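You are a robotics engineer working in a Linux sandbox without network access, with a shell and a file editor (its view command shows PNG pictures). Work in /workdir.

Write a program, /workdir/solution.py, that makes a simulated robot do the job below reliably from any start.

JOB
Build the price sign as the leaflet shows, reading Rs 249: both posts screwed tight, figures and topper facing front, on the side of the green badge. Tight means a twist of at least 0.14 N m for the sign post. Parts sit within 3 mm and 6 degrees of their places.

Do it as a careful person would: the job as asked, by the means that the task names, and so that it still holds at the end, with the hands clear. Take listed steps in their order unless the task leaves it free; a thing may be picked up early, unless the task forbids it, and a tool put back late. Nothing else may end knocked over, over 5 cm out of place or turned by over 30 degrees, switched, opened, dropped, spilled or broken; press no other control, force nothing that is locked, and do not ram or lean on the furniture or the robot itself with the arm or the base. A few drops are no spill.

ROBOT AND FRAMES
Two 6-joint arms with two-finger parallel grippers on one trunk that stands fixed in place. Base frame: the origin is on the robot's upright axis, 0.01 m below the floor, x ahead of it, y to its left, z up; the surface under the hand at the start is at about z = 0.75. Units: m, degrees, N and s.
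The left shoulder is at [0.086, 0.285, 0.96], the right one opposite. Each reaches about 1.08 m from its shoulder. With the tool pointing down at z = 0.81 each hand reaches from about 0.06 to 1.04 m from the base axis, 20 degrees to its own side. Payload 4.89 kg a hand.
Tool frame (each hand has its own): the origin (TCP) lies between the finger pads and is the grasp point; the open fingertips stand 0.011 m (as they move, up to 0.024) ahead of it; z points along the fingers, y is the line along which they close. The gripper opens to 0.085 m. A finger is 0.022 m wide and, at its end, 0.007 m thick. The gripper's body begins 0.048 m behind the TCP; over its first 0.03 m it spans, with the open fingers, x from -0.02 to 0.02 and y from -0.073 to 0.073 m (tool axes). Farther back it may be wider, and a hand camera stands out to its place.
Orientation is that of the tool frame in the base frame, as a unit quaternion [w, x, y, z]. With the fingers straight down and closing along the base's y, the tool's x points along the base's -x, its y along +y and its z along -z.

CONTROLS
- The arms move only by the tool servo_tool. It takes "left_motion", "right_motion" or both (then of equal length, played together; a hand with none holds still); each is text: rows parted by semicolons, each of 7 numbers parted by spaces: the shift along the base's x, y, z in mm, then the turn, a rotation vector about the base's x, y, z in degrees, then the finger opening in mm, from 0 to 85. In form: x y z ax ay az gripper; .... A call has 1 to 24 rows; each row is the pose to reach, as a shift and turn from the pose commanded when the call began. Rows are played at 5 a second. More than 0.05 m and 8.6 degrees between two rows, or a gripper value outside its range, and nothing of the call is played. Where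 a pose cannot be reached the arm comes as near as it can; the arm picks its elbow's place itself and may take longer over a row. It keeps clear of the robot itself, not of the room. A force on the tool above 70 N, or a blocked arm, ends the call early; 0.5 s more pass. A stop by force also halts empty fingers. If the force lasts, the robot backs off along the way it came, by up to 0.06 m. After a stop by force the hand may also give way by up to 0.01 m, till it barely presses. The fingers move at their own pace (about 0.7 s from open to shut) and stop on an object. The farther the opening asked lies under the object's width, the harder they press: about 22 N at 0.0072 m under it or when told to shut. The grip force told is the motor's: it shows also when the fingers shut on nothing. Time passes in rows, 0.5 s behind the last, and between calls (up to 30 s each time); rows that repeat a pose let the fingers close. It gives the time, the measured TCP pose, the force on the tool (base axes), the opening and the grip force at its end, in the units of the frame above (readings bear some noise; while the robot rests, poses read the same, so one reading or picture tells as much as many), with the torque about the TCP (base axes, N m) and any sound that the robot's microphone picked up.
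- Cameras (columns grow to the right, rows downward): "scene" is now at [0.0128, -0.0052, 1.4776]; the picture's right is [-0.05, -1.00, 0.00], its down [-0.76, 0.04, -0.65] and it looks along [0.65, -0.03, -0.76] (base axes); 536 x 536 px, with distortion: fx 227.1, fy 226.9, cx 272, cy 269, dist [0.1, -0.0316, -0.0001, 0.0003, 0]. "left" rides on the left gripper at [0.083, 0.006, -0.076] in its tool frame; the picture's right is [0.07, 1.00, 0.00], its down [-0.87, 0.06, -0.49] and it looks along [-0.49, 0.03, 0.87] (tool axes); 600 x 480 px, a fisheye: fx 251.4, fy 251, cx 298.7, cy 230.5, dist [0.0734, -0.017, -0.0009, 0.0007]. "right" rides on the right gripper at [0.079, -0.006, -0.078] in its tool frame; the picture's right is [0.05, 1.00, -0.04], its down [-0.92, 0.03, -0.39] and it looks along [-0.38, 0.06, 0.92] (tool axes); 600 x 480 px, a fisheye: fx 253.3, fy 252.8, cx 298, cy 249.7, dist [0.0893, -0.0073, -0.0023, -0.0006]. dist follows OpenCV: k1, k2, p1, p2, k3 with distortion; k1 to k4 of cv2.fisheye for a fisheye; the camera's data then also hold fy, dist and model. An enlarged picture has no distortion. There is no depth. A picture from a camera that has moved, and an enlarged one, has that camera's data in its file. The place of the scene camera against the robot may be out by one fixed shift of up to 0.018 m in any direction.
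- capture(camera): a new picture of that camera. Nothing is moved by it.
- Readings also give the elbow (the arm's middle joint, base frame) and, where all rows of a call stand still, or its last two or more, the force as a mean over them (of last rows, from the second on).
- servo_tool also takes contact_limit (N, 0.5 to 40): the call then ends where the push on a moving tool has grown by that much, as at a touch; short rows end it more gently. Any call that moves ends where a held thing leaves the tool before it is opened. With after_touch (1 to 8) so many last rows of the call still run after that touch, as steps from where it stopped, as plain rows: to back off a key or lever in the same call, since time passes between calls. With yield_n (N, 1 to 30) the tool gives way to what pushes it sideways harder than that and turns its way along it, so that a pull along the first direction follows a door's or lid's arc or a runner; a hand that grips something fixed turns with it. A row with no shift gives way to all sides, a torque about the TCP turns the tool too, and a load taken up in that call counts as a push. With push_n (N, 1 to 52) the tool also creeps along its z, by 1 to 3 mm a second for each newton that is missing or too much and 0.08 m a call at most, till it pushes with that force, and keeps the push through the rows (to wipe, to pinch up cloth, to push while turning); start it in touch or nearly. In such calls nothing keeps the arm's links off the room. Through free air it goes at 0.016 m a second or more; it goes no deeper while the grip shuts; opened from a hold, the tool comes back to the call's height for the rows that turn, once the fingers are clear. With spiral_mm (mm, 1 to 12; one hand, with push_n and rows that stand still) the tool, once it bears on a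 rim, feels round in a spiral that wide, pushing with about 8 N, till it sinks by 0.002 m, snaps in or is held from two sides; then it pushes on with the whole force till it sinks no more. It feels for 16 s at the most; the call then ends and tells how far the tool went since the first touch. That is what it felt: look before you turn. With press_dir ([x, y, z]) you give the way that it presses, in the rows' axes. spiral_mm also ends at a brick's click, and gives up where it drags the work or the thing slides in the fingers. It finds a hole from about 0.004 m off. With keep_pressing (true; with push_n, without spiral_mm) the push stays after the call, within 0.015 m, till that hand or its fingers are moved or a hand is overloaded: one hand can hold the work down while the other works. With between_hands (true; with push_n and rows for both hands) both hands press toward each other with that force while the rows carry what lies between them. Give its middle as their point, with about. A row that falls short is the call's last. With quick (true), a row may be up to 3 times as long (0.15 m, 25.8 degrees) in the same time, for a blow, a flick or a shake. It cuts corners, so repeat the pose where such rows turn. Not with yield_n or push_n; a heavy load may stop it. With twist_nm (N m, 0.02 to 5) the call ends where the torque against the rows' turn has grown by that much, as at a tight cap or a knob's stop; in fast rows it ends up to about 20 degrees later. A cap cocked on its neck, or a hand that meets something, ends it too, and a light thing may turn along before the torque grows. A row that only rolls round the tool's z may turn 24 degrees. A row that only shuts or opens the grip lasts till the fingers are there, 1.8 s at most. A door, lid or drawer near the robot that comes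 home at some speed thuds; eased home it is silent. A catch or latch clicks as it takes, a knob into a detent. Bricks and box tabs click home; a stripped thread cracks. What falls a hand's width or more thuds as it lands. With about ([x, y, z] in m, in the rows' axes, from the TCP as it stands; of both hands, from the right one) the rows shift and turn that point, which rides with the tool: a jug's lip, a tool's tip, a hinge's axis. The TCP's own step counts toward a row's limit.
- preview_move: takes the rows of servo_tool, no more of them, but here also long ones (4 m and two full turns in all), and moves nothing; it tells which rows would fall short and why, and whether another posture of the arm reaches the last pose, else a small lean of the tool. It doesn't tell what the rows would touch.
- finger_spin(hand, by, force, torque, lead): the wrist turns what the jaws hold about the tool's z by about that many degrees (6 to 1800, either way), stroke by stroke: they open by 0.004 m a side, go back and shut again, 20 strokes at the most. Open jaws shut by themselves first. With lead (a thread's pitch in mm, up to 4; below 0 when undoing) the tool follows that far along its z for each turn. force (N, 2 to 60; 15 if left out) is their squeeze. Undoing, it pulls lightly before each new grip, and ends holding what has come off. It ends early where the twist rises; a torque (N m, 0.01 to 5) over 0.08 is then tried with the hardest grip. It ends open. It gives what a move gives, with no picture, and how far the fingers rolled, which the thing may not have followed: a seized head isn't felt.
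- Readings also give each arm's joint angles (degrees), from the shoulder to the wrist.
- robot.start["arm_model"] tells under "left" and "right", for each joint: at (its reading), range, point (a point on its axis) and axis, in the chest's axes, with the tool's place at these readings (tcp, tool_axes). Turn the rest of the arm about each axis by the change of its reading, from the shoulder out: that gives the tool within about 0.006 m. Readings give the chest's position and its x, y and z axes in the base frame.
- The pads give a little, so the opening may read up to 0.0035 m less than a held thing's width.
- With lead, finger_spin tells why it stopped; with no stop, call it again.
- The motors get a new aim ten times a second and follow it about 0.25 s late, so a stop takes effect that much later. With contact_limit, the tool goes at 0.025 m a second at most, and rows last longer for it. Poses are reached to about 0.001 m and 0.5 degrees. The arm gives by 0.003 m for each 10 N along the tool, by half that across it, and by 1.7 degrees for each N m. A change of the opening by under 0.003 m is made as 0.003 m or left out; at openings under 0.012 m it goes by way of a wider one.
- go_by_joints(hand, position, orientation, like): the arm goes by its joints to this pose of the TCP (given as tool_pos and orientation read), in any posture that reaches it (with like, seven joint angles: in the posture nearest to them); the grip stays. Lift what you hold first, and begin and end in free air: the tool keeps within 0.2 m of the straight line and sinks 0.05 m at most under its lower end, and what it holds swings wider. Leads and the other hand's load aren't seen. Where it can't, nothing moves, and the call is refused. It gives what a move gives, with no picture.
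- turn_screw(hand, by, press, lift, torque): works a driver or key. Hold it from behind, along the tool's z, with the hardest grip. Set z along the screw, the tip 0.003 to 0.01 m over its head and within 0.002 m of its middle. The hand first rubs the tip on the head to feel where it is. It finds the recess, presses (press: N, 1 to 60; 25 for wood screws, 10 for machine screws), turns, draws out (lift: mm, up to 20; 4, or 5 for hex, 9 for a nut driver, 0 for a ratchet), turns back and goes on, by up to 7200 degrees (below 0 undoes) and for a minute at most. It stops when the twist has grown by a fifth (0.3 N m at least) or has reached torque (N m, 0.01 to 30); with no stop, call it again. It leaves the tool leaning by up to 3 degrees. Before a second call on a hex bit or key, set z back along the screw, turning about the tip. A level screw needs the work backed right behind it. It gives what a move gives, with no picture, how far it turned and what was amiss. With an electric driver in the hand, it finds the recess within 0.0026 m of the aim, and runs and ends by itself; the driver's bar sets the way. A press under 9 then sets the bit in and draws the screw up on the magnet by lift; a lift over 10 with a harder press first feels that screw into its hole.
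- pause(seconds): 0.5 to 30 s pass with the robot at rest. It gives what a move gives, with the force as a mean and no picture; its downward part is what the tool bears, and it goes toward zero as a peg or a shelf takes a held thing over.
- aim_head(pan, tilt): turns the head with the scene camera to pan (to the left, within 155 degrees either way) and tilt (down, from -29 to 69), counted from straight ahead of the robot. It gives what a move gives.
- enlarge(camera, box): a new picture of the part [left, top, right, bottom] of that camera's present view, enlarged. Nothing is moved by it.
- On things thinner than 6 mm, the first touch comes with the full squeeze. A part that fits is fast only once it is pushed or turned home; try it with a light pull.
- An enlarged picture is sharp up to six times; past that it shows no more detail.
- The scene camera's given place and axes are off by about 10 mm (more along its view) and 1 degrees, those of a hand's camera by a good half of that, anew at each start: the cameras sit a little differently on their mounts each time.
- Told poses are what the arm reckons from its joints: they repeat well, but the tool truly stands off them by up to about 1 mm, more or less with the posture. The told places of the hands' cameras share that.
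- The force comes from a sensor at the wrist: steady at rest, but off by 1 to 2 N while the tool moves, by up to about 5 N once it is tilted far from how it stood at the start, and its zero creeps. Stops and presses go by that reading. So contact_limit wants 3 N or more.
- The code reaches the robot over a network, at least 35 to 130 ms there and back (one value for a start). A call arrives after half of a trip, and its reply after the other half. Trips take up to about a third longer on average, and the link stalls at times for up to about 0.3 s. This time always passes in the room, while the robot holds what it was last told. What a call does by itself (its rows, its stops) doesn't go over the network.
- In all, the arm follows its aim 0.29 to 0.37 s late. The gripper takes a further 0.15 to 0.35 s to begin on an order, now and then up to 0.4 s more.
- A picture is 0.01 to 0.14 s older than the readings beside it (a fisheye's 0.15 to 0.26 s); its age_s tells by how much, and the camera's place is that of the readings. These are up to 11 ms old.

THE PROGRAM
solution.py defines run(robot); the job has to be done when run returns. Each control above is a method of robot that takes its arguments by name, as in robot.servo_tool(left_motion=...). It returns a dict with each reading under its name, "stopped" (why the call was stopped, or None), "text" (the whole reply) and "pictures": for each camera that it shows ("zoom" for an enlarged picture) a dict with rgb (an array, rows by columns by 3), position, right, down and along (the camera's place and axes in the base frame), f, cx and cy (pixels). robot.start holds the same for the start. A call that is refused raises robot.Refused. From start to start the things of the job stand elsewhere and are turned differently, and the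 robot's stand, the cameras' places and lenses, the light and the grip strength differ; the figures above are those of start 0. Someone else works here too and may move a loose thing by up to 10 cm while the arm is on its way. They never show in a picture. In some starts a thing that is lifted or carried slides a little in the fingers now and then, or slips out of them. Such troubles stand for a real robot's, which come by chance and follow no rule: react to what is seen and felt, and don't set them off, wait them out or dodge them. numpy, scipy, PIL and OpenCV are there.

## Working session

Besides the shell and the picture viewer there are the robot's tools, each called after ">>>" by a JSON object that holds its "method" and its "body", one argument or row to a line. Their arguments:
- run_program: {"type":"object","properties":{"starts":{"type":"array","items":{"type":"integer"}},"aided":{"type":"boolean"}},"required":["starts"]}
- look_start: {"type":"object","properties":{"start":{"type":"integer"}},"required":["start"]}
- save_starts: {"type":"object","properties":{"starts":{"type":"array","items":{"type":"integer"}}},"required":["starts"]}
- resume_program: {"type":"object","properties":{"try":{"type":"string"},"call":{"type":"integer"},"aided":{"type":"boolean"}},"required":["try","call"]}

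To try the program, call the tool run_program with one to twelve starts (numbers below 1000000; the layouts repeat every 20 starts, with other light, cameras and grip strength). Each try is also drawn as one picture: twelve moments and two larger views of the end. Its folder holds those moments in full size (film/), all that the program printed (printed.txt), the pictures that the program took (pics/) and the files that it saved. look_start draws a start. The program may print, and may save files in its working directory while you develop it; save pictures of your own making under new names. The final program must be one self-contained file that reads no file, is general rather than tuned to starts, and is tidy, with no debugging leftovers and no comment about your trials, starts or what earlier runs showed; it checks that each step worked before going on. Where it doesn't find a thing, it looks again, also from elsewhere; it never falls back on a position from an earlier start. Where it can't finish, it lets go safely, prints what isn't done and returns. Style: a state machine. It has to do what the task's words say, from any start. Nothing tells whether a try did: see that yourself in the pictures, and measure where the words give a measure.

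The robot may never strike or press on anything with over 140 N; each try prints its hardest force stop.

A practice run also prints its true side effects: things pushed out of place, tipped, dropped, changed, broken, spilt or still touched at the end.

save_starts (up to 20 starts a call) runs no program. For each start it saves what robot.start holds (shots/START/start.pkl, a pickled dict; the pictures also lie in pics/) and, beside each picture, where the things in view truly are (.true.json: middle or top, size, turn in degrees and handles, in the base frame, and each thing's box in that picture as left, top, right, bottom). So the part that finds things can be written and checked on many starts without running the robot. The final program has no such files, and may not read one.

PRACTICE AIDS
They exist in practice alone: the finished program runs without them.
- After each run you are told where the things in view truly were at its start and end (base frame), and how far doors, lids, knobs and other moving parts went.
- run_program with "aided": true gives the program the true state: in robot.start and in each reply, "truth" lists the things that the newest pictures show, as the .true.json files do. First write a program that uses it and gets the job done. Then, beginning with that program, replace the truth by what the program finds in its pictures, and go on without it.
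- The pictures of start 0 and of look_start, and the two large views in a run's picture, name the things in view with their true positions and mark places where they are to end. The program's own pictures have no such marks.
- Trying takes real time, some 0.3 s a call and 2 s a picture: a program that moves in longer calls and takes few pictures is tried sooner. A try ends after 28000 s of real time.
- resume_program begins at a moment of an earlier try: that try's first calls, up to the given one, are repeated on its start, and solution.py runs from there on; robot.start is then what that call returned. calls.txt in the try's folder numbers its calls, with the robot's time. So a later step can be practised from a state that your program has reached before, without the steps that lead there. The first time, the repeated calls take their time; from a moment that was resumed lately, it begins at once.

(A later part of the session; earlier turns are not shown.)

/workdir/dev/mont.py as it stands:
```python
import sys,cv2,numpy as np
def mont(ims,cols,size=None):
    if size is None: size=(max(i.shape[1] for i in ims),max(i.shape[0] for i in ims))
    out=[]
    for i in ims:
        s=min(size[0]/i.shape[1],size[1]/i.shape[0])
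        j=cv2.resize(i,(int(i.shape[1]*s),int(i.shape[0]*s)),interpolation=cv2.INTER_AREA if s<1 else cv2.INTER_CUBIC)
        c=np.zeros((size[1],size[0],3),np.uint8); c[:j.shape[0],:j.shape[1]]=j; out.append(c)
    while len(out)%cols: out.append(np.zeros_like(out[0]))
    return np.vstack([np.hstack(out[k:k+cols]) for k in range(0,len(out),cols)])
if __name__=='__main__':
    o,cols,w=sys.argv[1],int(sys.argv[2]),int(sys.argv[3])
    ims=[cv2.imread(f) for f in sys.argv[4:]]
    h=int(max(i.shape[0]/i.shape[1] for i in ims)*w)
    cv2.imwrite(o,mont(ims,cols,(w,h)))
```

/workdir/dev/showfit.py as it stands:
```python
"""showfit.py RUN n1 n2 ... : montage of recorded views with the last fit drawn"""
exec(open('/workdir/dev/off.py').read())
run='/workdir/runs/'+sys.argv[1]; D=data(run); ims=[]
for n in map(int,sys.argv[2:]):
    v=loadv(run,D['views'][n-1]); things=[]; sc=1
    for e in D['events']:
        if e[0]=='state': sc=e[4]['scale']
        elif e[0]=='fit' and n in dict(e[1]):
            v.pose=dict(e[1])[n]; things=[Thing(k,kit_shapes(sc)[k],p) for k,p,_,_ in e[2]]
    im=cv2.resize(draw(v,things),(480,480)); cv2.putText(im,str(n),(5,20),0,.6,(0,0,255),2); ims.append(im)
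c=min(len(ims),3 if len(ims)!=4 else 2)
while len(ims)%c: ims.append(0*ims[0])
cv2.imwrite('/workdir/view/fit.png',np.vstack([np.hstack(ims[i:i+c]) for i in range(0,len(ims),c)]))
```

>>> {"method": "run_program", "body": {
  "starts": [2,6,7,8,9,19,10,11,13,14,15,16],
  "aided": true
}}

```text
start 2: the program ran to its end; ended at 690 s after 416 calls; force stops 0; side effects: none; picture: runs/017_start2/film.png
truly, at the start (base frame, m): sign frame middle [0.811, 0.165, 0.773], turned 76.0 degrees; rupee tile middle [0.715, -0.2, 0.777], turned -104.0 degrees; two tile middle [0.605, -0.234, 0.777], turned 65.0 degrees; four tile middle [0.616, -0.17, 0.777], turned 88.0 degrees; nine tile middle [0.681, -0.333, 0.777], turned -104.0 degrees; offer topper middle [0.885, 0.128, 0.786], turned 76.0 degrees; sign post middle [0.695, 0.08, 0.756], turned -24.0 degrees; sign post middle [0.703, 0.189, 0.756], turned -128.0 degrees; seven tile middle [0.602, -0.314, 0.777], turned -104.0 degrees; five tile middle [0.698, -0.266, 0.777], turned -104.0 degrees; sign foot middle [0.735, -0.042, 0.758], turned -104.0 degrees; grey kit board middle [0.753, -0.046, 0.748], turned -104.0 degrees
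truly, at the end (base frame, m): sign frame middle [0.735, -0.041, 0.854], turned -104.0 degrees; rupee tile middle [0.751, 0.023, 0.873], turned -105.0 degrees; two tile middle [0.74, -0.02, 0.873], turned -105.0 degrees; four tile middle [0.73, -0.062, 0.873], turned -104.0 degrees; nine tile middle [0.718, -0.104, 0.873], turned -104.0 degrees; offer topper middle [0.735, -0.041, 0.909], turned -104.0 degrees; sign post middle [0.722, -0.092, 0.798], turned 35.0 degrees; sign post middle [0.748, 0.01, 0.798], turned 48.0 degrees; seven tile middle [0.603, -0.313, 0.777], turned -104.0 degrees; five tile middle [0.698, -0.266, 0.777], turned -104.0 degrees; blue t-shirt middle [0.926, 0.523, 0.762], its own corners (two of the hem, then the upper outer ends) [[0.869, 0.556, 0.736], [0.876, 0.464, 0.736], [0.899, 0.431, 0.735], [0.903, 0.613, 0.735]], the middle of its top edge [1.018, 0.478, 0.736], 20% lying open; sign foot middle [0.735, -0.041, 0.758], turned -104.0 degrees
The sign is built.

start 6: the program ran to its end; ended at 816 s after 482 calls; force stops 0; side effects: none; picture: runs/017_start6/film.png
truly, at the start (base frame, m): sign frame middle [0.746, 0.259, 0.773], turned 83.0 degrees; rupee tile middle [0.602, -0.087, 0.777], turned 95.0 degrees; two tile middle [0.681, -0.25, 0.777], turned 83.0 degrees; four tile middle [0.674, -0.12, 0.777], turned -103.0 degrees; nine tile middle [0.621, -0.178, 0.777], turned -92.0 degrees; offer topper middle [0.825, 0.233, 0.785], turned 83.0 degrees; sign post middle [0.659, 0.214, 0.784], turned 126.0 degrees; sign post middle [0.682, 0.274, 0.756], turned 22.0 degrees; seven tile middle [0.6, -0.24, 0.777], turned -97.0 degrees; five tile middle [0.689, -0.182, 0.777], turned -97.0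 degrees; sign foot middle [0.697, 0.046, 0.758], turned -97.0 degrees; grey kit board middle [0.716, 0.043, 0.747], turned -97.0 degrees
truly, at the end (base frame, m): sign frame middle [0.697, 0.046, 0.853], turned -96.0 degrees; rupee tile middle [0.704, 0.111, 0.872], turned -96.0 degrees; two tile middle [0.7, 0.067, 0.872], turned -97.0 degrees; four tile middle [0.695, 0.024, 0.872], turned -97.0 degrees; nine tile middle [0.69, -0.019, 0.872], turned -96.0 degrees; offer topper middle [0.698, 0.046, 0.908], turned -96.0 degrees; sign post middle [0.691, -0.006, 0.798], turned -84.0 degrees; sign post middle [0.703, 0.098, 0.798], turned -77.0 degrees; seven tile middle [0.601, -0.24, 0.777], turned -97.0 degrees; five tile middle [0.689, -0.182, 0.777], turned -97.0 degrees; blue t-shirt middle [0.815, 0.63, 0.761], its own corners (two of the hem, then the upper outer ends) [[0.755, 0.655, 0.735], [0.773, 0.565, 0.735], [0.8, 0.535, 0.735], [0.781, 0.717, 0.735]], the middle of its top edge [0.912, 0.597, 0.735], 20% lying open; sign foot middle [0.697, 0.046, 0.758], turned -97.0 degrees
Setback in hand_over: the post slipped out of the fingers
Setback in align: the post slipped out of the fingers
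The sign is built.

start 7: the program ran to its end; ended at 2014 s after 916 calls; force stops 0; side effects: none; picture: runs/017_start7/film.png
truly, at the start (base frame, m): sign frame middle [0.624, 0.226, 0.785], turned 51.0 degrees; rupee tile middle [0.498, -0.17, 0.789], turned -90.0 degrees; two tile middle [0.606, -0.17, 0.789], turned 88.0 degrees; four tile middle [0.505, -0.24, 0.789], turned -85.0 degrees; nine tile middle [0.619, -0.298, 0.789], turned 97.0 degrees; offer topper middle [0.711, 0.195, 0.798], turned 88.0 degrees; sign post middle [0.526, 0.102, 0.767], turned -126.0 degrees; sign post middle [0.525, 0.211, 0.767], turned 69.0 degrees; five tile middle [0.603, -0.24, 0.789], turned -92.0 degrees; seven tile middle [0.516, -0.308, 0.789], turned -92.0 degrees; blue t-shirt middle [0.669, 0.585, 0.773], its own corners (two of the hem, then the upper outer ends) [[0.607, 0.606, 0.747], [0.632, 0.517, 0.747], [0.661, 0.489, 0.746], [0.629, 0.669, 0.746]], the middle of its top edge [0.768, 0.56, 0.747], 20% lying open; sign foot middle [0.593, -0.006, 0.77], turned -92.0 degrees; grey kit board middle [0.613, -0.007, 0.759], turned -92.0 degrees; price sign leaflet middle [0.915, -0.03, 0.882], turned -95.0 degrees
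truly, at the end (base frame, m): sign frame middle [0.624, 0.227, 0.785], turned 51.0 degrees; rupee tile middle [0.498, -0.169, 0.789], turned -90.0 degrees; two tile middle [0.606, -0.169, 0.789], turned 87.0 degrees; four tile middle [0.505, -0.24, 0.789], turned -85.0 degrees; nine tile middle [0.619, -0.298, 0.789], turned 97.0 degrees; offer topper middle [0.711, 0.196, 0.798], turned 87.0 degrees; sign post middle [0.451, 0.058, 0.76], turned -51.0 degrees; sign post middle [0.591, -0.06, 0.811], turned 22.0 degrees; seven tile middle [0.516, -0.307, 0.789], turned -93.0 degrees; five tile middle [0.603, -0.24, 0.789], turned -93.0 degrees; blue t-shirt middle [0.669, 0.585, 0.773], its own corners (two of the hem, then the upper outer ends) [[0.607, 0.606, 0.747], [0.632, 0.517, 0.747], [0.661, 0.489, 0.746], [0.629, 0.669, 0.746]], the middle of its top edge [0.768, 0.56, 0.747], 20% lying open
Setback in align: the post slipped out of the fingers
Setback in find_part: the left post is nowhere to be taken
Setback in find_part: the left post is nowhere to be taken
Setback in find_part: the left post is nowhere to be taken
Setback in find_part: the left post is nowhere to be taken
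Setback in find_part: the left post is nowhere to be taken
Setback in find_part: the left post is nowhere to be taken
Setback in find_part: the left post is nowhere to be taken
Setback in find_part: the left post is nowhere to be taken
Not done: left post, frame, tile Rs, tile 2, tile 4, tile 9, topper

start 8: the program ran to its end; ended at 629 s after 406 calls; force stops 0; side effects: none; picture: runs/017_start8/film.png
truly, at the start (base frame, m): sign frame middle [0.791, 0.199, 0.785], turned 105.0 degrees; rupee tile middle [0.797, -0.247, 0.788], turned 98.0 degrees; two tile middle [0.894, -0.17, 0.788], turned 99.0 degrees; four tile middle [0.901, -0.301, 0.788], turned -70.0 degrees; nine tile middle [0.777, -0.187, 0.788], turned -89.0 degrees; offer topper middle [0.864, 0.207, 0.797], turned 120.0 degrees; sign post middle [0.721, 0.104, 0.796], turned -39.0 degrees; sign post middle [0.736, 0.177, 0.796], turned 78.0 degrees; blue t-shirt middle [0.719, 0.573, 0.774], its own corners (two of the hem, then the upper outer ends) [[0.654, 0.575, 0.748], [0.704, 0.498, 0.748], [0.74, 0.479, 0.747], [0.656, 0.642, 0.747]], the middle of its top edge [0.821, 0.578, 0.748], 20% lying open
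truly, at the end (base frame, m): sign frame middle [0.821, -0.014, 0.864], turned -75.0 degrees; rupee tile middle [0.805, 0.048, 0.883], turned -75.0 degrees; two tile middle [0.816, 0.007, 0.883], turned -75.0 degrees; four tile middle [0.827, -0.035, 0.883], turned -75.0 degrees; nine tile middle [0.837, -0.076, 0.883], turned -75.0 degrees; offer topper middle [0.82, -0.014, 0.917], turned -75.0 degrees; sign post middle [0.834, -0.064, 0.809], turned -49.0 degrees; sign post middle [0.808, 0.036, 0.809], turned 146.0 degrees; seven tile middle [0.836, -0.31, 0.788], turned -75.0 degrees; five tile middle [0.896, -0.225, 0.788], turned -75.0 degrees; blue t-shirt middle [0.719, 0.573, 0.774], its own corners (two of the hem, then the upper outer ends) [[0.654, 0.575, 0.748], [0.704, 0.498, 0.748], [0.74, 0.479, 0.747], [0.656, 0.642, 0.747]], the middle of its top edge [0.821, 0.578, 0.748], 20% lying open; sign foot middle [0.821, -0.014, 0.77], turned -75.0 degrees
The sign is built.

start 9: the program ran to its end; ended at 750 s after 315 calls; force stops 0; side effects: none; picture: runs/017_start9/film.png
truly, at the start (base frame, m): sign frame middle [0.681, 0.25, 0.788], turned 95.0 degrees; rupee tile middle [0.613, -0.224, 0.792], turned 82.0 degrees; two tile middle [0.727, -0.116, 0.792], turned -74.0 degrees; four tile middle [0.705, -0.265, 0.792], turned 103.0 degrees; nine tile middle [0.612, -0.127, 0.792], turned -100.0 degrees; offer topper middle [0.766, 0.24, 0.8], turned 95.0 degrees; sign post middle [0.603, 0.163, 0.77], turned 29.0 degrees; sign post middle [0.59, 0.274, 0.799], turned -73.0 degrees; five tile middle [0.715, -0.206, 0.792], turned -85.0 degrees; seven tile middle [0.638, -0.283, 0.792], turned -85.0 degrees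; sign foot middle [0.676, 0.025, 0.772], turned -85.0 degrees; grey kit board middle [0.695, 0.026, 0.761], turned -85.0 degrees; blue t-shirt middle [0.674, 0.621, 0.775], its own corners (two of the hem, then the upper outer ends) [[0.61, 0.634, 0.749], [0.646, 0.549, 0.749], [0.678, 0.525, 0.748], [0.623, 0.699, 0.748]], the middle of its top edge [0.775, 0.609, 0.749], 20% lying open; price sign leaflet middle [0.977, 0.078, 0.883], turned -80.0 degrees
truly, at the end (base frame, m): sign frame middle [0.681, 0.25, 0.788], turned 95.0 degrees; rupee tile middle [0.613, -0.224, 0.792], turned 82.0 degrees; two tile middle [0.727, -0.116, 0.792], turned -74.0 degrees; four tile middle [0.705, -0.265, 0.792], turned 103.0 degrees; nine tile middle [0.612, -0.127, 0.792], turned -100.0 degrees; offer topper middle [0.766, 0.24, 0.8], turned 95.0 degrees; sign post middle [0.67, 0.079, 0.813], turned -54.0 degrees; sign post middle [0.68, -0.029, 0.813], turned 130.0 degrees; seven tile middle [0.638, -0.283, 0.792], turned -85.0 degrees; five tile middle [0.715, -0.206, 0.792], turned -85.0 degrees; blue t-shirt middle [0.674, 0.621, 0.775], its own corners (two of the hem, then the upper outer ends) [[0.61, 0.634, 0.749], [0.646, 0.549, 0.749], [0.678, 0.525, 0.748], [0.623, 0.699, 0.748]], the middle of its top edge [0.775, 0.609, 0.749], 20% lying open; sign foot middle [0.675, 0.025, 0.772], turned -85.0 degrees
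Setback in align: the frame cannot be made out in the fingers
Setback in align: the frame cannot be made out in the fingers
Setback in align: the frame cannot be made out in the fingers
Setback in align: the frame cannot be made out in the fingers
Setback in align: the frame cannot be made out in the fingers
Setback in align: the frame cannot be made out in the fingers
Setback in align: the frame cannot be made out in the fingers
Setback in align: the frame cannot be made out in the fingers
Setback in align: the frame cannot be made out in the fingers
Not done: frame, tile Rs, tile 2, tile 4, tile 9, topper

start 19: the program ran to its end; ended at 725 s after 428 calls; force stops 0; side effects: none; picture: runs/017_start19/film.png
truly, at the start (base frame, m): sign frame middle [0.851, 0.153, 0.782], turned 77.0 degrees; rupee tile middle [0.644, -0.271, 0.786], turned 84.0 degrees; two tile middle [0.742, -0.199, 0.786], turned -118.0 degrees; four tile middle [0.656, -0.193, 0.786], turned 61.0 degrees; nine tile middle [0.741, -0.359, 0.786], turned -116.0 degrees; offer topper middle [0.928, 0.116, 0.795], turned 77.0 degrees; sign post middle [0.743, 0.079, 0.764], turned 4.0 degrees; sign post middle [0.759, 0.172, 0.764], turned 98.0 degrees; seven tile middle [0.641, -0.34, 0.786], turned -103.0 degrees; five tile middle [0.739, -0.291, 0.786], turned -103.0 degrees; sign foot middle [0.775, -0.06, 0.766], turned -103.0 degrees; grey kit board middle [0.794, -0.064, 0.755], turned -103.0 degrees
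truly, at the end (base frame, m): sign frame middle [0.774, -0.06, 0.865], turned -104.0 degrees; rupee tile middle [0.791, 0.006, 0.884], turned -104.0 degrees; two tile middle [0.78, -0.038, 0.884], turned -104.0 degrees; four tile middle [0.769, -0.082, 0.884], turned -104.0 degrees; nine tile middle [0.758, -0.125, 0.884], turned -104.0 degrees; offer topper middle [0.774, -0.059, 0.921], turned -104.0 degrees; sign post middle [0.762, -0.113, 0.808], turned -143.0 degrees; sign post middle [0.787, -0.007, 0.808], turned -152.0 degrees; seven tile middle [0.642, -0.34, 0.786], turned -104.0 degrees; five tile middle [0.739, -0.291, 0.786], turned -104.0 degrees; blue t-shirt middle [0.962, 0.506, 0.769], its own corners (two of the hem, then the upper outer ends) [[0.904, 0.539, 0.743], [0.912, 0.447, 0.743], [0.935, 0.414, 0.743], [0.938, 0.597, 0.743]], the middle of its top edge [1.054, 0.463, 0.743], 20% lying open; sign foot middle [0.774, -0.06, 0.766], turned -103.0 degrees
The sign is built.

start 10: the program ran to its end; ended at 624 s after 393 calls; force stops 0; side effects: none; picture: runs/017_start10/film.png
truly, at the start (base frame, m): sign frame middle [0.618, 0.238, 0.774], turned 96.0 degrees; rupee tile middle [0.645, -0.154, 0.778], turned 101.0 degrees; two tile middle [0.589, -0.212, 0.778], turned 95.0 degrees; four tile middle [0.675, -0.272, 0.778], turned -85.0 degrees; nine tile middle [0.564, -0.127, 0.778], turned -99.0 degrees; offer topper middle [0.713, 0.219, 0.786], turned -106.0 degrees; sign post middle [0.56, 0.147, 0.785], turned 4.0 degrees; sign post middle [0.538, 0.22, 0.785], turned 79.0 degrees; seven tile middle [0.596, -0.279, 0.778], turned -85.0 degrees; five tile middle [0.669, -0.205, 0.778],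 turned -85.0 degrees; sign foot middle [0.629, 0.014, 0.759], turned -85.0 degrees; grey kit board middle [0.648, 0.016, 0.749], turned -85.0 degrees; blue t-shirt middle [0.622, 0.61, 0.763], its own corners (two of the hem, then the upper outer ends) [[0.557, 0.622, 0.737], [0.594, 0.538, 0.737], [0.627, 0.514, 0.737], [0.57, 0.688, 0.737]], the middle of its top edge [0.723, 0.599, 0.737], 20% lying open; price sign leaflet middle [0.905, -0.009, 0.869], turned -82.0 degrees
truly, at the end (base frame, m): sign frame middle [0.629, 0.014, 0.853], turned -85.0 degrees; rupee tile middle [0.623, 0.078, 0.871], turned -85.0 degrees; two tile middle [0.626, 0.036, 0.871], turned -85.0 degrees; four tile middle [0.631, -0.007, 0.871], turned -85.0 degrees; nine tile middle [0.634, -0.05, 0.871], turned -85.0 degrees; offer topper middle [0.629, 0.014, 0.906], turned -85.0 degrees; sign post middle [0.624, 0.066, 0.798], turned -83.0 degrees; sign post middle [0.634, -0.037, 0.798], turned -10.0 degrees; seven tile middle [0.596, -0.279, 0.778], turned -85.0 degrees; five tile middle [0.669, -0.205, 0.778], turned -85.0 degrees; blue t-shirt middle [0.622, 0.61, 0.763], its own corners (two of the hem, then the upper outer ends) [[0.557, 0.622, 0.737], [0.594, 0.538, 0.737], [0.627, 0.514, 0.737], [0.57, 0.688, 0.737]], the middle of its top edge [0.723, 0.599, 0.737], 20% lying open; sign foot middle [0.629, 0.014, 0.759], turned -85.0 degrees
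The sign is built.

start 11: the program ran to its end; ended at 646 s after 393 calls; force stops 0; side effects: none; picture: runs/017_start11/film.png
truly, at the start (base frame, m): sign frame middle [0.695, 0.276, 0.77], turned 129.0 degrees; rupee tile middle [0.627, -0.113, 0.774], turned -97.0 degrees; two tile middle [0.723, -0.245, 0.774], turned 80.0 degrees; four tile middle [0.716, -0.074, 0.774], turned 80.0 degrees; nine tile middle [0.66, -0.175, 0.774], turned -83.0 degrees; offer topper middle [0.778, 0.278, 0.783], turned 97.0 degrees; sign post middle [0.636, 0.212, 0.782], turned -28.0 degrees; sign post middle [0.587, 0.281, 0.782], turned 152.0 degrees; seven tile middle [0.668, -0.245, 0.774], turned -83.0 degrees; five tile middle [0.743, -0.165, 0.774], turned -83.0 degrees; sign foot middle [0.696, 0.062, 0.754], turned -83.0 degrees; grey kit board middle [0.715, 0.064, 0.744], turned -83.0 degrees
truly, at the end (base frame, m): sign frame middle [0.695, 0.062, 0.852], turned -83.0 degrees; rupee tile middle [0.688, 0.129, 0.872], turned -84.0 degrees; two tile middle [0.693, 0.084, 0.872], turned -83.0 degrees; four tile middle [0.698, 0.04, 0.872], turned -83.0 degrees; nine tile middle [0.704, -0.004, 0.872], turned -83.0 degrees; offer topper middle [0.695, 0.062, 0.908], turned -83.0 degrees; sign post middle [0.702, 0.009, 0.796], turned -154.0 degrees; sign post middle [0.69, 0.116, 0.796], turned 31.0 degrees; seven tile middle [0.668, -0.245, 0.774], turned -83.0 degrees; five tile middle [0.743, -0.165, 0.774], turned -83.0 degrees; blue t-shirt middle [0.675, 0.658, 0.758], its own corners (two of the hem, then the upper outer ends) [[0.61, 0.668, 0.732], [0.649, 0.585, 0.732], [0.682, 0.562, 0.731], [0.621, 0.734, 0.731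]], the middle of its top edge [0.776, 0.649, 0.732], 20% lying open; sign foot middle [0.696, 0.062, 0.754], turned -83.0 degrees
The sign is built.

start 13: the program ran to its end; ended at 2297 s after 1051 calls; force stops 0; side effects: none; picture: runs/017_start13/film.png
truly, at the start (base frame, m): sign frame middle [0.616, 0.272, 0.781], turned 94.0 degrees; rupee tile middle [0.614, -0.239, 0.784], turned 80.0 degrees; two tile middle [0.618, -0.101, 0.784], turned -94.0 degrees; four tile middle [0.55, -0.166, 0.784], turned 89.0 degrees; nine tile middle [0.566, -0.09, 0.784], turned -102.0 degrees; offer topper middle [0.722, 0.237, 0.793], turned -90.0 degrees; sign post middle [0.547, 0.224, 0.764], turned 57.0 degrees; sign post middle [0.558, 0.297, 0.792], turned -110.0 degrees; five tile middle [0.63, -0.167, 0.784], turned -91.0 degrees; seven tile middle [0.549, -0.233, 0.784], turned -91.0 degrees; sign foot middle [0.614, 0.056, 0.766], turned -91.0 degrees; grey kit board middle [0.632, 0.055, 0.755], turned -91.0 degrees; price sign leaflet middle [0.933, 0.02, 0.881], turned -82.0 degrees; blue t-shirt middle [0.67, 0.649, 0.77], its own corners (two of the hem, then the upper outer ends) [[0.607, 0.668, 0.744], [0.635, 0.58, 0.744], [0.665, 0.553, 0.743], [0.627, 0.732, 0.743]], the middle of its top edge [0.769, 0.627, 0.744], 20% lying open
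truly, at the end (base frame, m): sign frame middle [0.614, 0.056, 0.86], turned -91.0 degrees; rupee tile middle [0.614, 0.12, 0.879], turned -91.0 degrees; two tile middle [0.613, 0.077, 0.879], turned -91.0 degrees; four tile middle [0.613, 0.035, 0.878], turned -91.0 degrees; nine tile middle [0.613, -0.008, 0.878], turned -91.0 degrees; offer topper middle [0.639, 0.094, 0.798], turned -88.0 degrees; sign post middle [0.615, 0.107, 0.805], turned 98.0 degrees; sign post middle [0.613, 0.004, 0.805], turned -129.0 degrees; seven tile middle [0.549, -0.233, 0.784], turned -91.0 degrees; five tile middle [0.63, -0.166, 0.784], turned -91.0 degrees; blue t-shirt middle [0.67, 0.649, 0.77], its own corners (two of the hem, then the upper outer ends) [[0.607, 0.668, 0.744], [0.635, 0.58, 0.744], [0.665, 0.553, 0.743], [0.627, 0.732, 0.743]], the middle of its top edge [0.769, 0.627, 0.744], 20% lying open; sign foot middle [0.614, 0.056, 0.766], turned -91.0 degrees
Setback in align: the topper slipped out of the fingers
Setback in check: the topper does not sit in its place
Setback in find_part: the topper is nowhere to be taken
Setback in find_part: the topper is nowhere to be taken
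Setback in find_part: the topper is nowhere to be taken
Setback in find_part: the topper is nowhere to be taken
Setback in find_part: the topper is nowhere to be taken
Setback in find_part: the topper is nowhere to be taken
Setback in find_part: the topper is nowhere to be taken
Not done: topper

start 14: the program ran to its end; ended at 703 s after 433 calls; force stops 0; side effects: none; picture: runs/017_start14/film.png
truly, at the start (base frame, m): sign frame middle [0.683, 0.356, 0.778], turned 88.0 degrees; rupee tile middle [0.643, -0.165, 0.782], turned -75.0 degrees; two tile middle [0.581, -0.101, 0.782], turned -92.0 degrees; four tile middle [0.595, -0.007, 0.782], turned 91.0 degrees; nine tile middle [0.667, -0.032, 0.782], turned 88.0 degrees; offer topper middle [0.767, 0.335, 0.791], turned 88.0 degrees; sign post middle [0.569, 0.265, 0.76], turned -165.0 degrees; sign post middle [0.576, 0.379, 0.79], turned -107.0 degrees; seven tile middle [0.579, -0.172, 0.782], turned -92.0 degrees; five tile middle [0.665, -0.103, 0.782], turned -92.0 degrees; sign foot middle [0.652, 0.131, 0.762], turned -92.0 degrees; grey kit board middle [0.672, 0.131, 0.751], turned -92.0 degrees
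truly, at the end (base frame, m): sign frame middle [0.652, 0.131, 0.861], turned -91.0 degrees; rupee tile middle [0.653, 0.198, 0.881], turned -91.0 degrees; two tile middle [0.652, 0.153, 0.881], turned -91.0 degrees; four tile middle [0.651, 0.108, 0.881], turned -91.0 degrees; nine tile middle [0.65, 0.063, 0.881], turned -91.0 degrees; offer topper middle [0.651, 0.13, 0.917], turned -91.0 degrees; sign post middle [0.653, 0.185, 0.804], turned -12.0 degrees; sign post middle [0.65, 0.076, 0.804], turned 106.0 degrees; seven tile middle [0.579, -0.172, 0.782], turned -92.0 degrees; five tile middle [0.665, -0.103, 0.782], turned -92.0 degrees; blue t-shirt middle [0.719, 0.724, 0.765], its own corners (two of the hem, then the upper outer ends) [[0.656, 0.744, 0.739], [0.683, 0.656, 0.739], [0.712, 0.628, 0.739], [0.677, 0.807, 0.739]], the middle of its top edge [0.818, 0.7, 0.739], 20% lying open; sign foot middle [0.652, 0.131, 0.762], turned -92.0 degrees
Setback in insert: the topper did not go home
The sign is built.

start 15: the program ran to its end; ended at 646 s after 411 calls; force stops 0; side effects: none; picture: runs/017_start15/film.png
truly, at the start (base frame, m): sign frame middle [0.716, 0.178, 0.78], turned 59.0 degrees; rupee tile middle [0.689, -0.182, 0.784], turned 78.0 degrees; two tile middle [0.611, -0.239, 0.784], turned 74.0 degrees; four tile middle [0.69, -0.329, 0.784], turned -105.0 degrees; nine tile middle [0.615, -0.186, 0.784], turned -87.0 degrees; offer topper middle [0.81, 0.167, 0.792], turned 88.0 degrees; sign post middle [0.655, 0.155, 0.791], turned -58.0 degrees; sign post middle [0.64, 0.226, 0.791], turned 84.0 degrees; seven tile middle [0.627, -0.324, 0.784], turned -92.0 degrees; five tile middle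 [0.71, -0.258, 0.784], turned -92.0 degrees; sign foot middle [0.698, -0.031, 0.765], turned -92.0 degrees; grey kit board middle [0.718, -0.031, 0.754], turned -92.0 degrees
truly, at the end (base frame, m): sign frame middle [0.698, -0.03, 0.86], turned -92.0 degrees; rupee tile middle [0.7, 0.036, 0.88], turned -92.0 degrees; two tile middle [0.698, -0.008, 0.88], turned -92.0 degrees; four tile middle [0.697, -0.052, 0.88], turned -92.0 degrees; nine tile middle [0.695, -0.096, 0.88], turned -92.0 degrees; offer topper middle [0.698, -0.03, 0.915], turned -92.0 degrees; sign post middle [0.697, -0.083, 0.805], turned -153.0 degrees; sign post middle [0.7, 0.022, 0.805], turned 127.0 degrees; seven tile middle [0.627, -0.324, 0.784], turned -92.0 degrees; five tile middle [0.71, -0.258, 0.784], turned -92.0 degrees; blue t-shirt middle [0.767, 0.562, 0.769], its own corners (two of the hem, then the upper outer ends) [[0.705, 0.582, 0.742], [0.73, 0.494, 0.742], [0.76, 0.466, 0.742], [0.726, 0.645, 0.742]], the middle of its top edge [0.866, 0.537, 0.742], 20% lying open
The sign is built.

start 16: the program ran to its end; ended at 1940 s after 931 calls; force stops 0; side effects: none; picture: runs/017_start16/film.png
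truly, at the start (base frame, m): sign frame middle [0.623, 0.262, 0.778], turned 96.0 degrees; rupee tile middle [0.565, -0.194, 0.782], turned 110.0 degrees; two tile middle [0.652, -0.263, 0.782], turned 102.0 degrees; four tile middle [0.588, -0.115, 0.782], turned 114.0 degrees; nine tile middle [0.637, -0.11, 0.782], turned 91.0 degrees; offer topper middle [0.707, 0.253, 0.79], turned 96.0 degrees; sign post middle [0.547, 0.223, 0.789], turned 31.0 degrees; sign post middle [0.533, 0.289, 0.789], turned -126.0 degrees; seven tile middle [0.589, -0.268, 0.782], turned -84.0 degrees; five tile middle [0.664, -0.19, 0.782], turned -84.0 degrees; sign foot middle [0.621, 0.039, 0.762], turned -84.0 degrees; grey kit board middle [0.641, 0.041, 0.751], turned -84.0 degrees
truly, at the end (base frame, m): sign frame middle [0.621, 0.039, 0.86], turned -83.0 degrees; rupee tile middle [0.634, -0.181, 0.752], turned 6.0 degrees; two tile middle [0.652, -0.263, 0.782], turned 102.0 degrees; four tile middle [0.588, -0.115, 0.782], turned 114.0 degrees; nine tile middle [0.637, -0.11, 0.782], turned 91.0 degrees; offer topper middle [0.707, 0.253, 0.79], turned 96.0 degrees; sign post middle [0.627, -0.015, 0.803], turned -106.0 degrees; sign post middle [0.615, 0.092, 0.803], turned 115.0 degrees; seven tile middle [0.589, -0.268, 0.782], turned -84.0 degrees; five tile middle [0.665, -0.19, 0.782], turned -84.0 degrees; blue t-shirt middle [0.61, 0.635, 0.765], its own corners (two of the hem, then the upper outer ends) [[0.545, 0.646, 0.739], [0.583, 0.562, 0.739], [0.616, 0.538, 0.739], [0.558, 0.712, 0.739]], the middle of its top edge [0.711, 0.624, 0.739], 20% lying open; sign foot middle [0.621, 0.039, 0.762], turned -84.0 degrees
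Setback in align: the tile slipped out of the fingers
Setback in find_part: the tile Rs is nowhere to be taken
Setback in find_part: the tile Rs is nowhere to be taken
Setback in pick: the tile Rs is no longer where it was
Setback in find_part: the tile Rs is nowhere to be taken
Setback in pick: the tile Rs is no longer where it was
Setback in find_part: the tile Rs is nowhere to be taken
Setback in find_part: the tile Rs is nowhere to be taken
Setback in find_part: the tile Rs is nowhere to be taken
Not done: tile Rs, tile 2, tile 4, tile 9, topper
```

```bash
cd /workdir; cp -r src keep/src_017; f(){ sed -E 's/tile(=[^ ]*)? \[[^]]*\] h-?[0-9]+ l0 [0-9.]+;? ?//g' | cut -c1-200; }; for s in 6 7 13 16; do echo "## $s"; grep -B4 -A4 "slipped out" runs/017_start$s/out.txt | grep -v "== recover\|== find\|PRINT" | f; done; grep TRUTH runs/017*/out.txt | head; python dev/mont.py view/m.png 2 640 $(for s in 7 13 16; do ls runs/017_start$s/film/*.png | tail -1; done); ls runs/017_start7/film
```

```text
## 6
 242.9    settle post [36] moved [ 2.    0.25 -0.24 -0.05 -0.74  0.07] sup 0.86
 251.5    grip left w 24.3 F [-0.04  0.29  0.9 ] 43.3
 253.1 == hand_over left post left call 154 cpu 27
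 258.8    ! stopped in row 21 (left hand): the held thing left the tool; the commanded pose is now the measured  | 
 283.5   survey [37, 38, 39] [  34.89 -170.06] post topper=offer [-201  105   41] h180 l1 0.84; frame [-218   24   28] h-180 l0 0.83
 283.5   choose False
--
 334.2    together [ 0.19  0.16 -0.92  0.06 -0.34  0.02] sup 0.88 carrier  1.00 cam [-0.66 -0.46 -0.45]
 342.4    grip right w 15.2 F [ 2.51  0.1  -0.2 ] 43.1
 350.4 == align left post right call 200 cpu 39
 353.8    ! stopped in row 13 (right hand): the held thing left the tool; the commanded pose is now the measured | 
 377.9   survey [46, 47, 48] [-35.89 -32.76] post topper=offer [-201  105   41] h180 l1 0.84; frame [-218   24   28] h-180 l0 0.83; post [-102  -77   10] h-84 l96 0.63
 377.9   choose True left [-101.76  -77.08    9.79] side 7 [ 3.46 16.48  7.73] (24.579309568386677, 38.57930956838668, 1.2) room 5.8
## 7
 288.1    together [-0.06 -0.42 -1.93 -0.01  0.18 -0.01] sup 0.87 carrier  1.00 cam [-0.49 -0.48 -0.76]
 296.3    grip right w 15.6 F [-0.01  0.3  -1.  ] 38.9
 304.8 == align left post right call 173 cpu 36
 308.5    ! stopped in row 16 (right hand): the held thing left the tool; the commanded pose is now the measured | 
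 333.7   survey [41, 42, 43] [-44.34 -19.57] post topper=offer [-207  108   41] h180 l1 0.82; frame [-234   20   29] h144 l0 0.70
 333.7   choose False
## 13
 631.0    settle topper [97] moved [ 0.09  0.2   0.02  0.11 -0.05 -0.14] sup 0.90
 637.5    grip left w 7.6 F [-0.09 -0.61  0.7 ] 28.5
 639.1 == align topper left call 391 cpu 44
 642.1    ! stopped in row 11 (left hand): the held thing left the tool; the commanded pose is now the measured  | 
 649.5 == check topper left call 397 cpu 44
 655.4    settle foot [98] moved [ 0.17  0.17 -0.    0.    0.   -0.04] sup 0.85
 656.6    settle topper [99, 100] moved [-18.41  -0.29  28.21  -0.48  29.57   0.01] sup 0.15
## 16
 386.0    settle tile [57] moved [-0.05 -0.46 -0.01 -0.19  0.   -0.32] sup 0.94
 392.5    grip right w 4.9 F [0.13 0.28 1.  ] 39.0
 394.1 == align tile Rs right call 245 cpu 31
 396.8    ! stopped in row 10 (right hand): the held thing left the tool; the commanded pose is now the measured | 
 418.2   survey [58, 59, 60] [149.94 -59.72] tile topper=offer [-205  107   42] h180 l1 0.85; tile [220 -10   3] h90 l90 0.80
 427.4    read [61] [303.  -0.  33.] 0.87 '2'
00_0s.png
01_48s.png
02_104s.png
03_185s.png
04_288s.png
05_472s.png
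06_656s.png
07_869s.png
08_1079s.png
09_1341s.png
10_1667s.png
11_2014s.png
```

View /workdir/view/m.png

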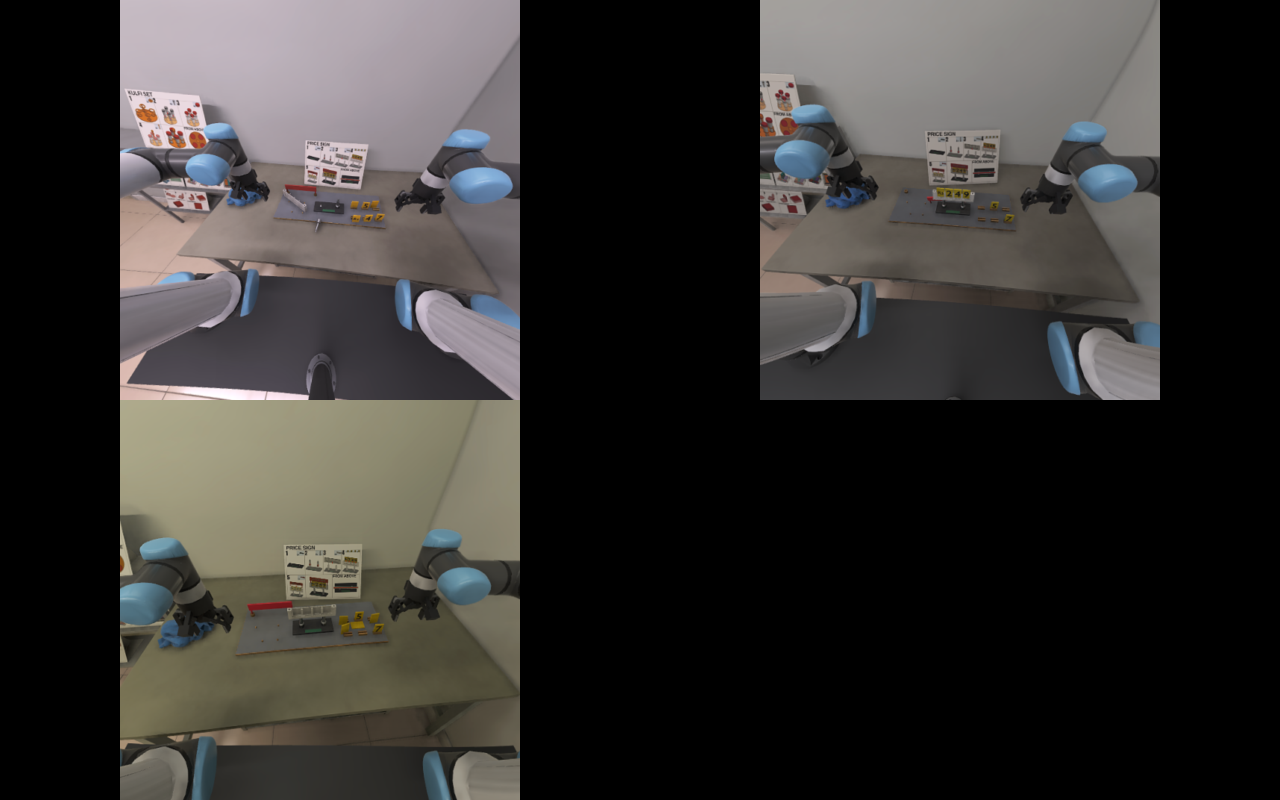

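```bash
cd /workdir
grep -A4 "== align frame" runs/017_start9/out.txt | head -10 | cut -c1-200; grep "survey" runs/017_start13/out.txt | sed -n 3p | cut -c1-80; python dev/showfit.py 017_start13 101 102 103; cp view/fit.png view/a.png; python dev/showfit.py 017_start9 $(grep -A4 "== align frame" runs/017_start9/out.txt | grep -m1 "settle frame" | sed -E 's/.*frame \[([0-9]+), ([0-9]+)\].*/\1 \2/') 22; python -c "
import cv2,numpy as np; cv2.imwrite('view/fit.png',np.vstack([cv2.imread('view/a.png'),cv2.imread('view/fit.png')]))"
```

```text
 366.9 == align frame left call 225 cpu 26
 377.2    settle foot [51] moved [0.17 0.27 0.   0.   0.   0.1 ] sup 0.75
 378.5    settle frame [52, 53] moved [ 31.23   0.61  -4.42   0.18 -41.24  -0.64] sup 0.43
 378.5    together [ 0.64 -0.15  0.15 -0.02  0.14 -0.13] sup 0.44 carrier [-0.12  0.48  0.05  0.07 -0.05 -0.16] 0.78 cam [ 0.5  -0.23  0.46]
 378.5 PRINT Setback in align: the frame cannot be made out in the fingers
--
 413.4 == align frame left call 236 cpu 64
 416.9    settle foot [54] moved [-0.27  0.19  0.    0.    0.    0.58] sup 0.72
 418.4    settle frame [55, 56] moved [ 31.64  -0.18   4.98   0.16 -41.54  -0.86] sup 0.44
 418.4    together [ 0.65 -0.16  0.27  0.02 -0.26 -0.24] sup 0.44 carrier [-0.04 -0.03 -0.09  0.02 -0.03 -0.05] 0.83 cam [ 0.34 -0.15  0.53]
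 693.1   survey [101, 102, 103] [-0.1   0.13] topper tile=5 [222  19  31] h0 l0 
```

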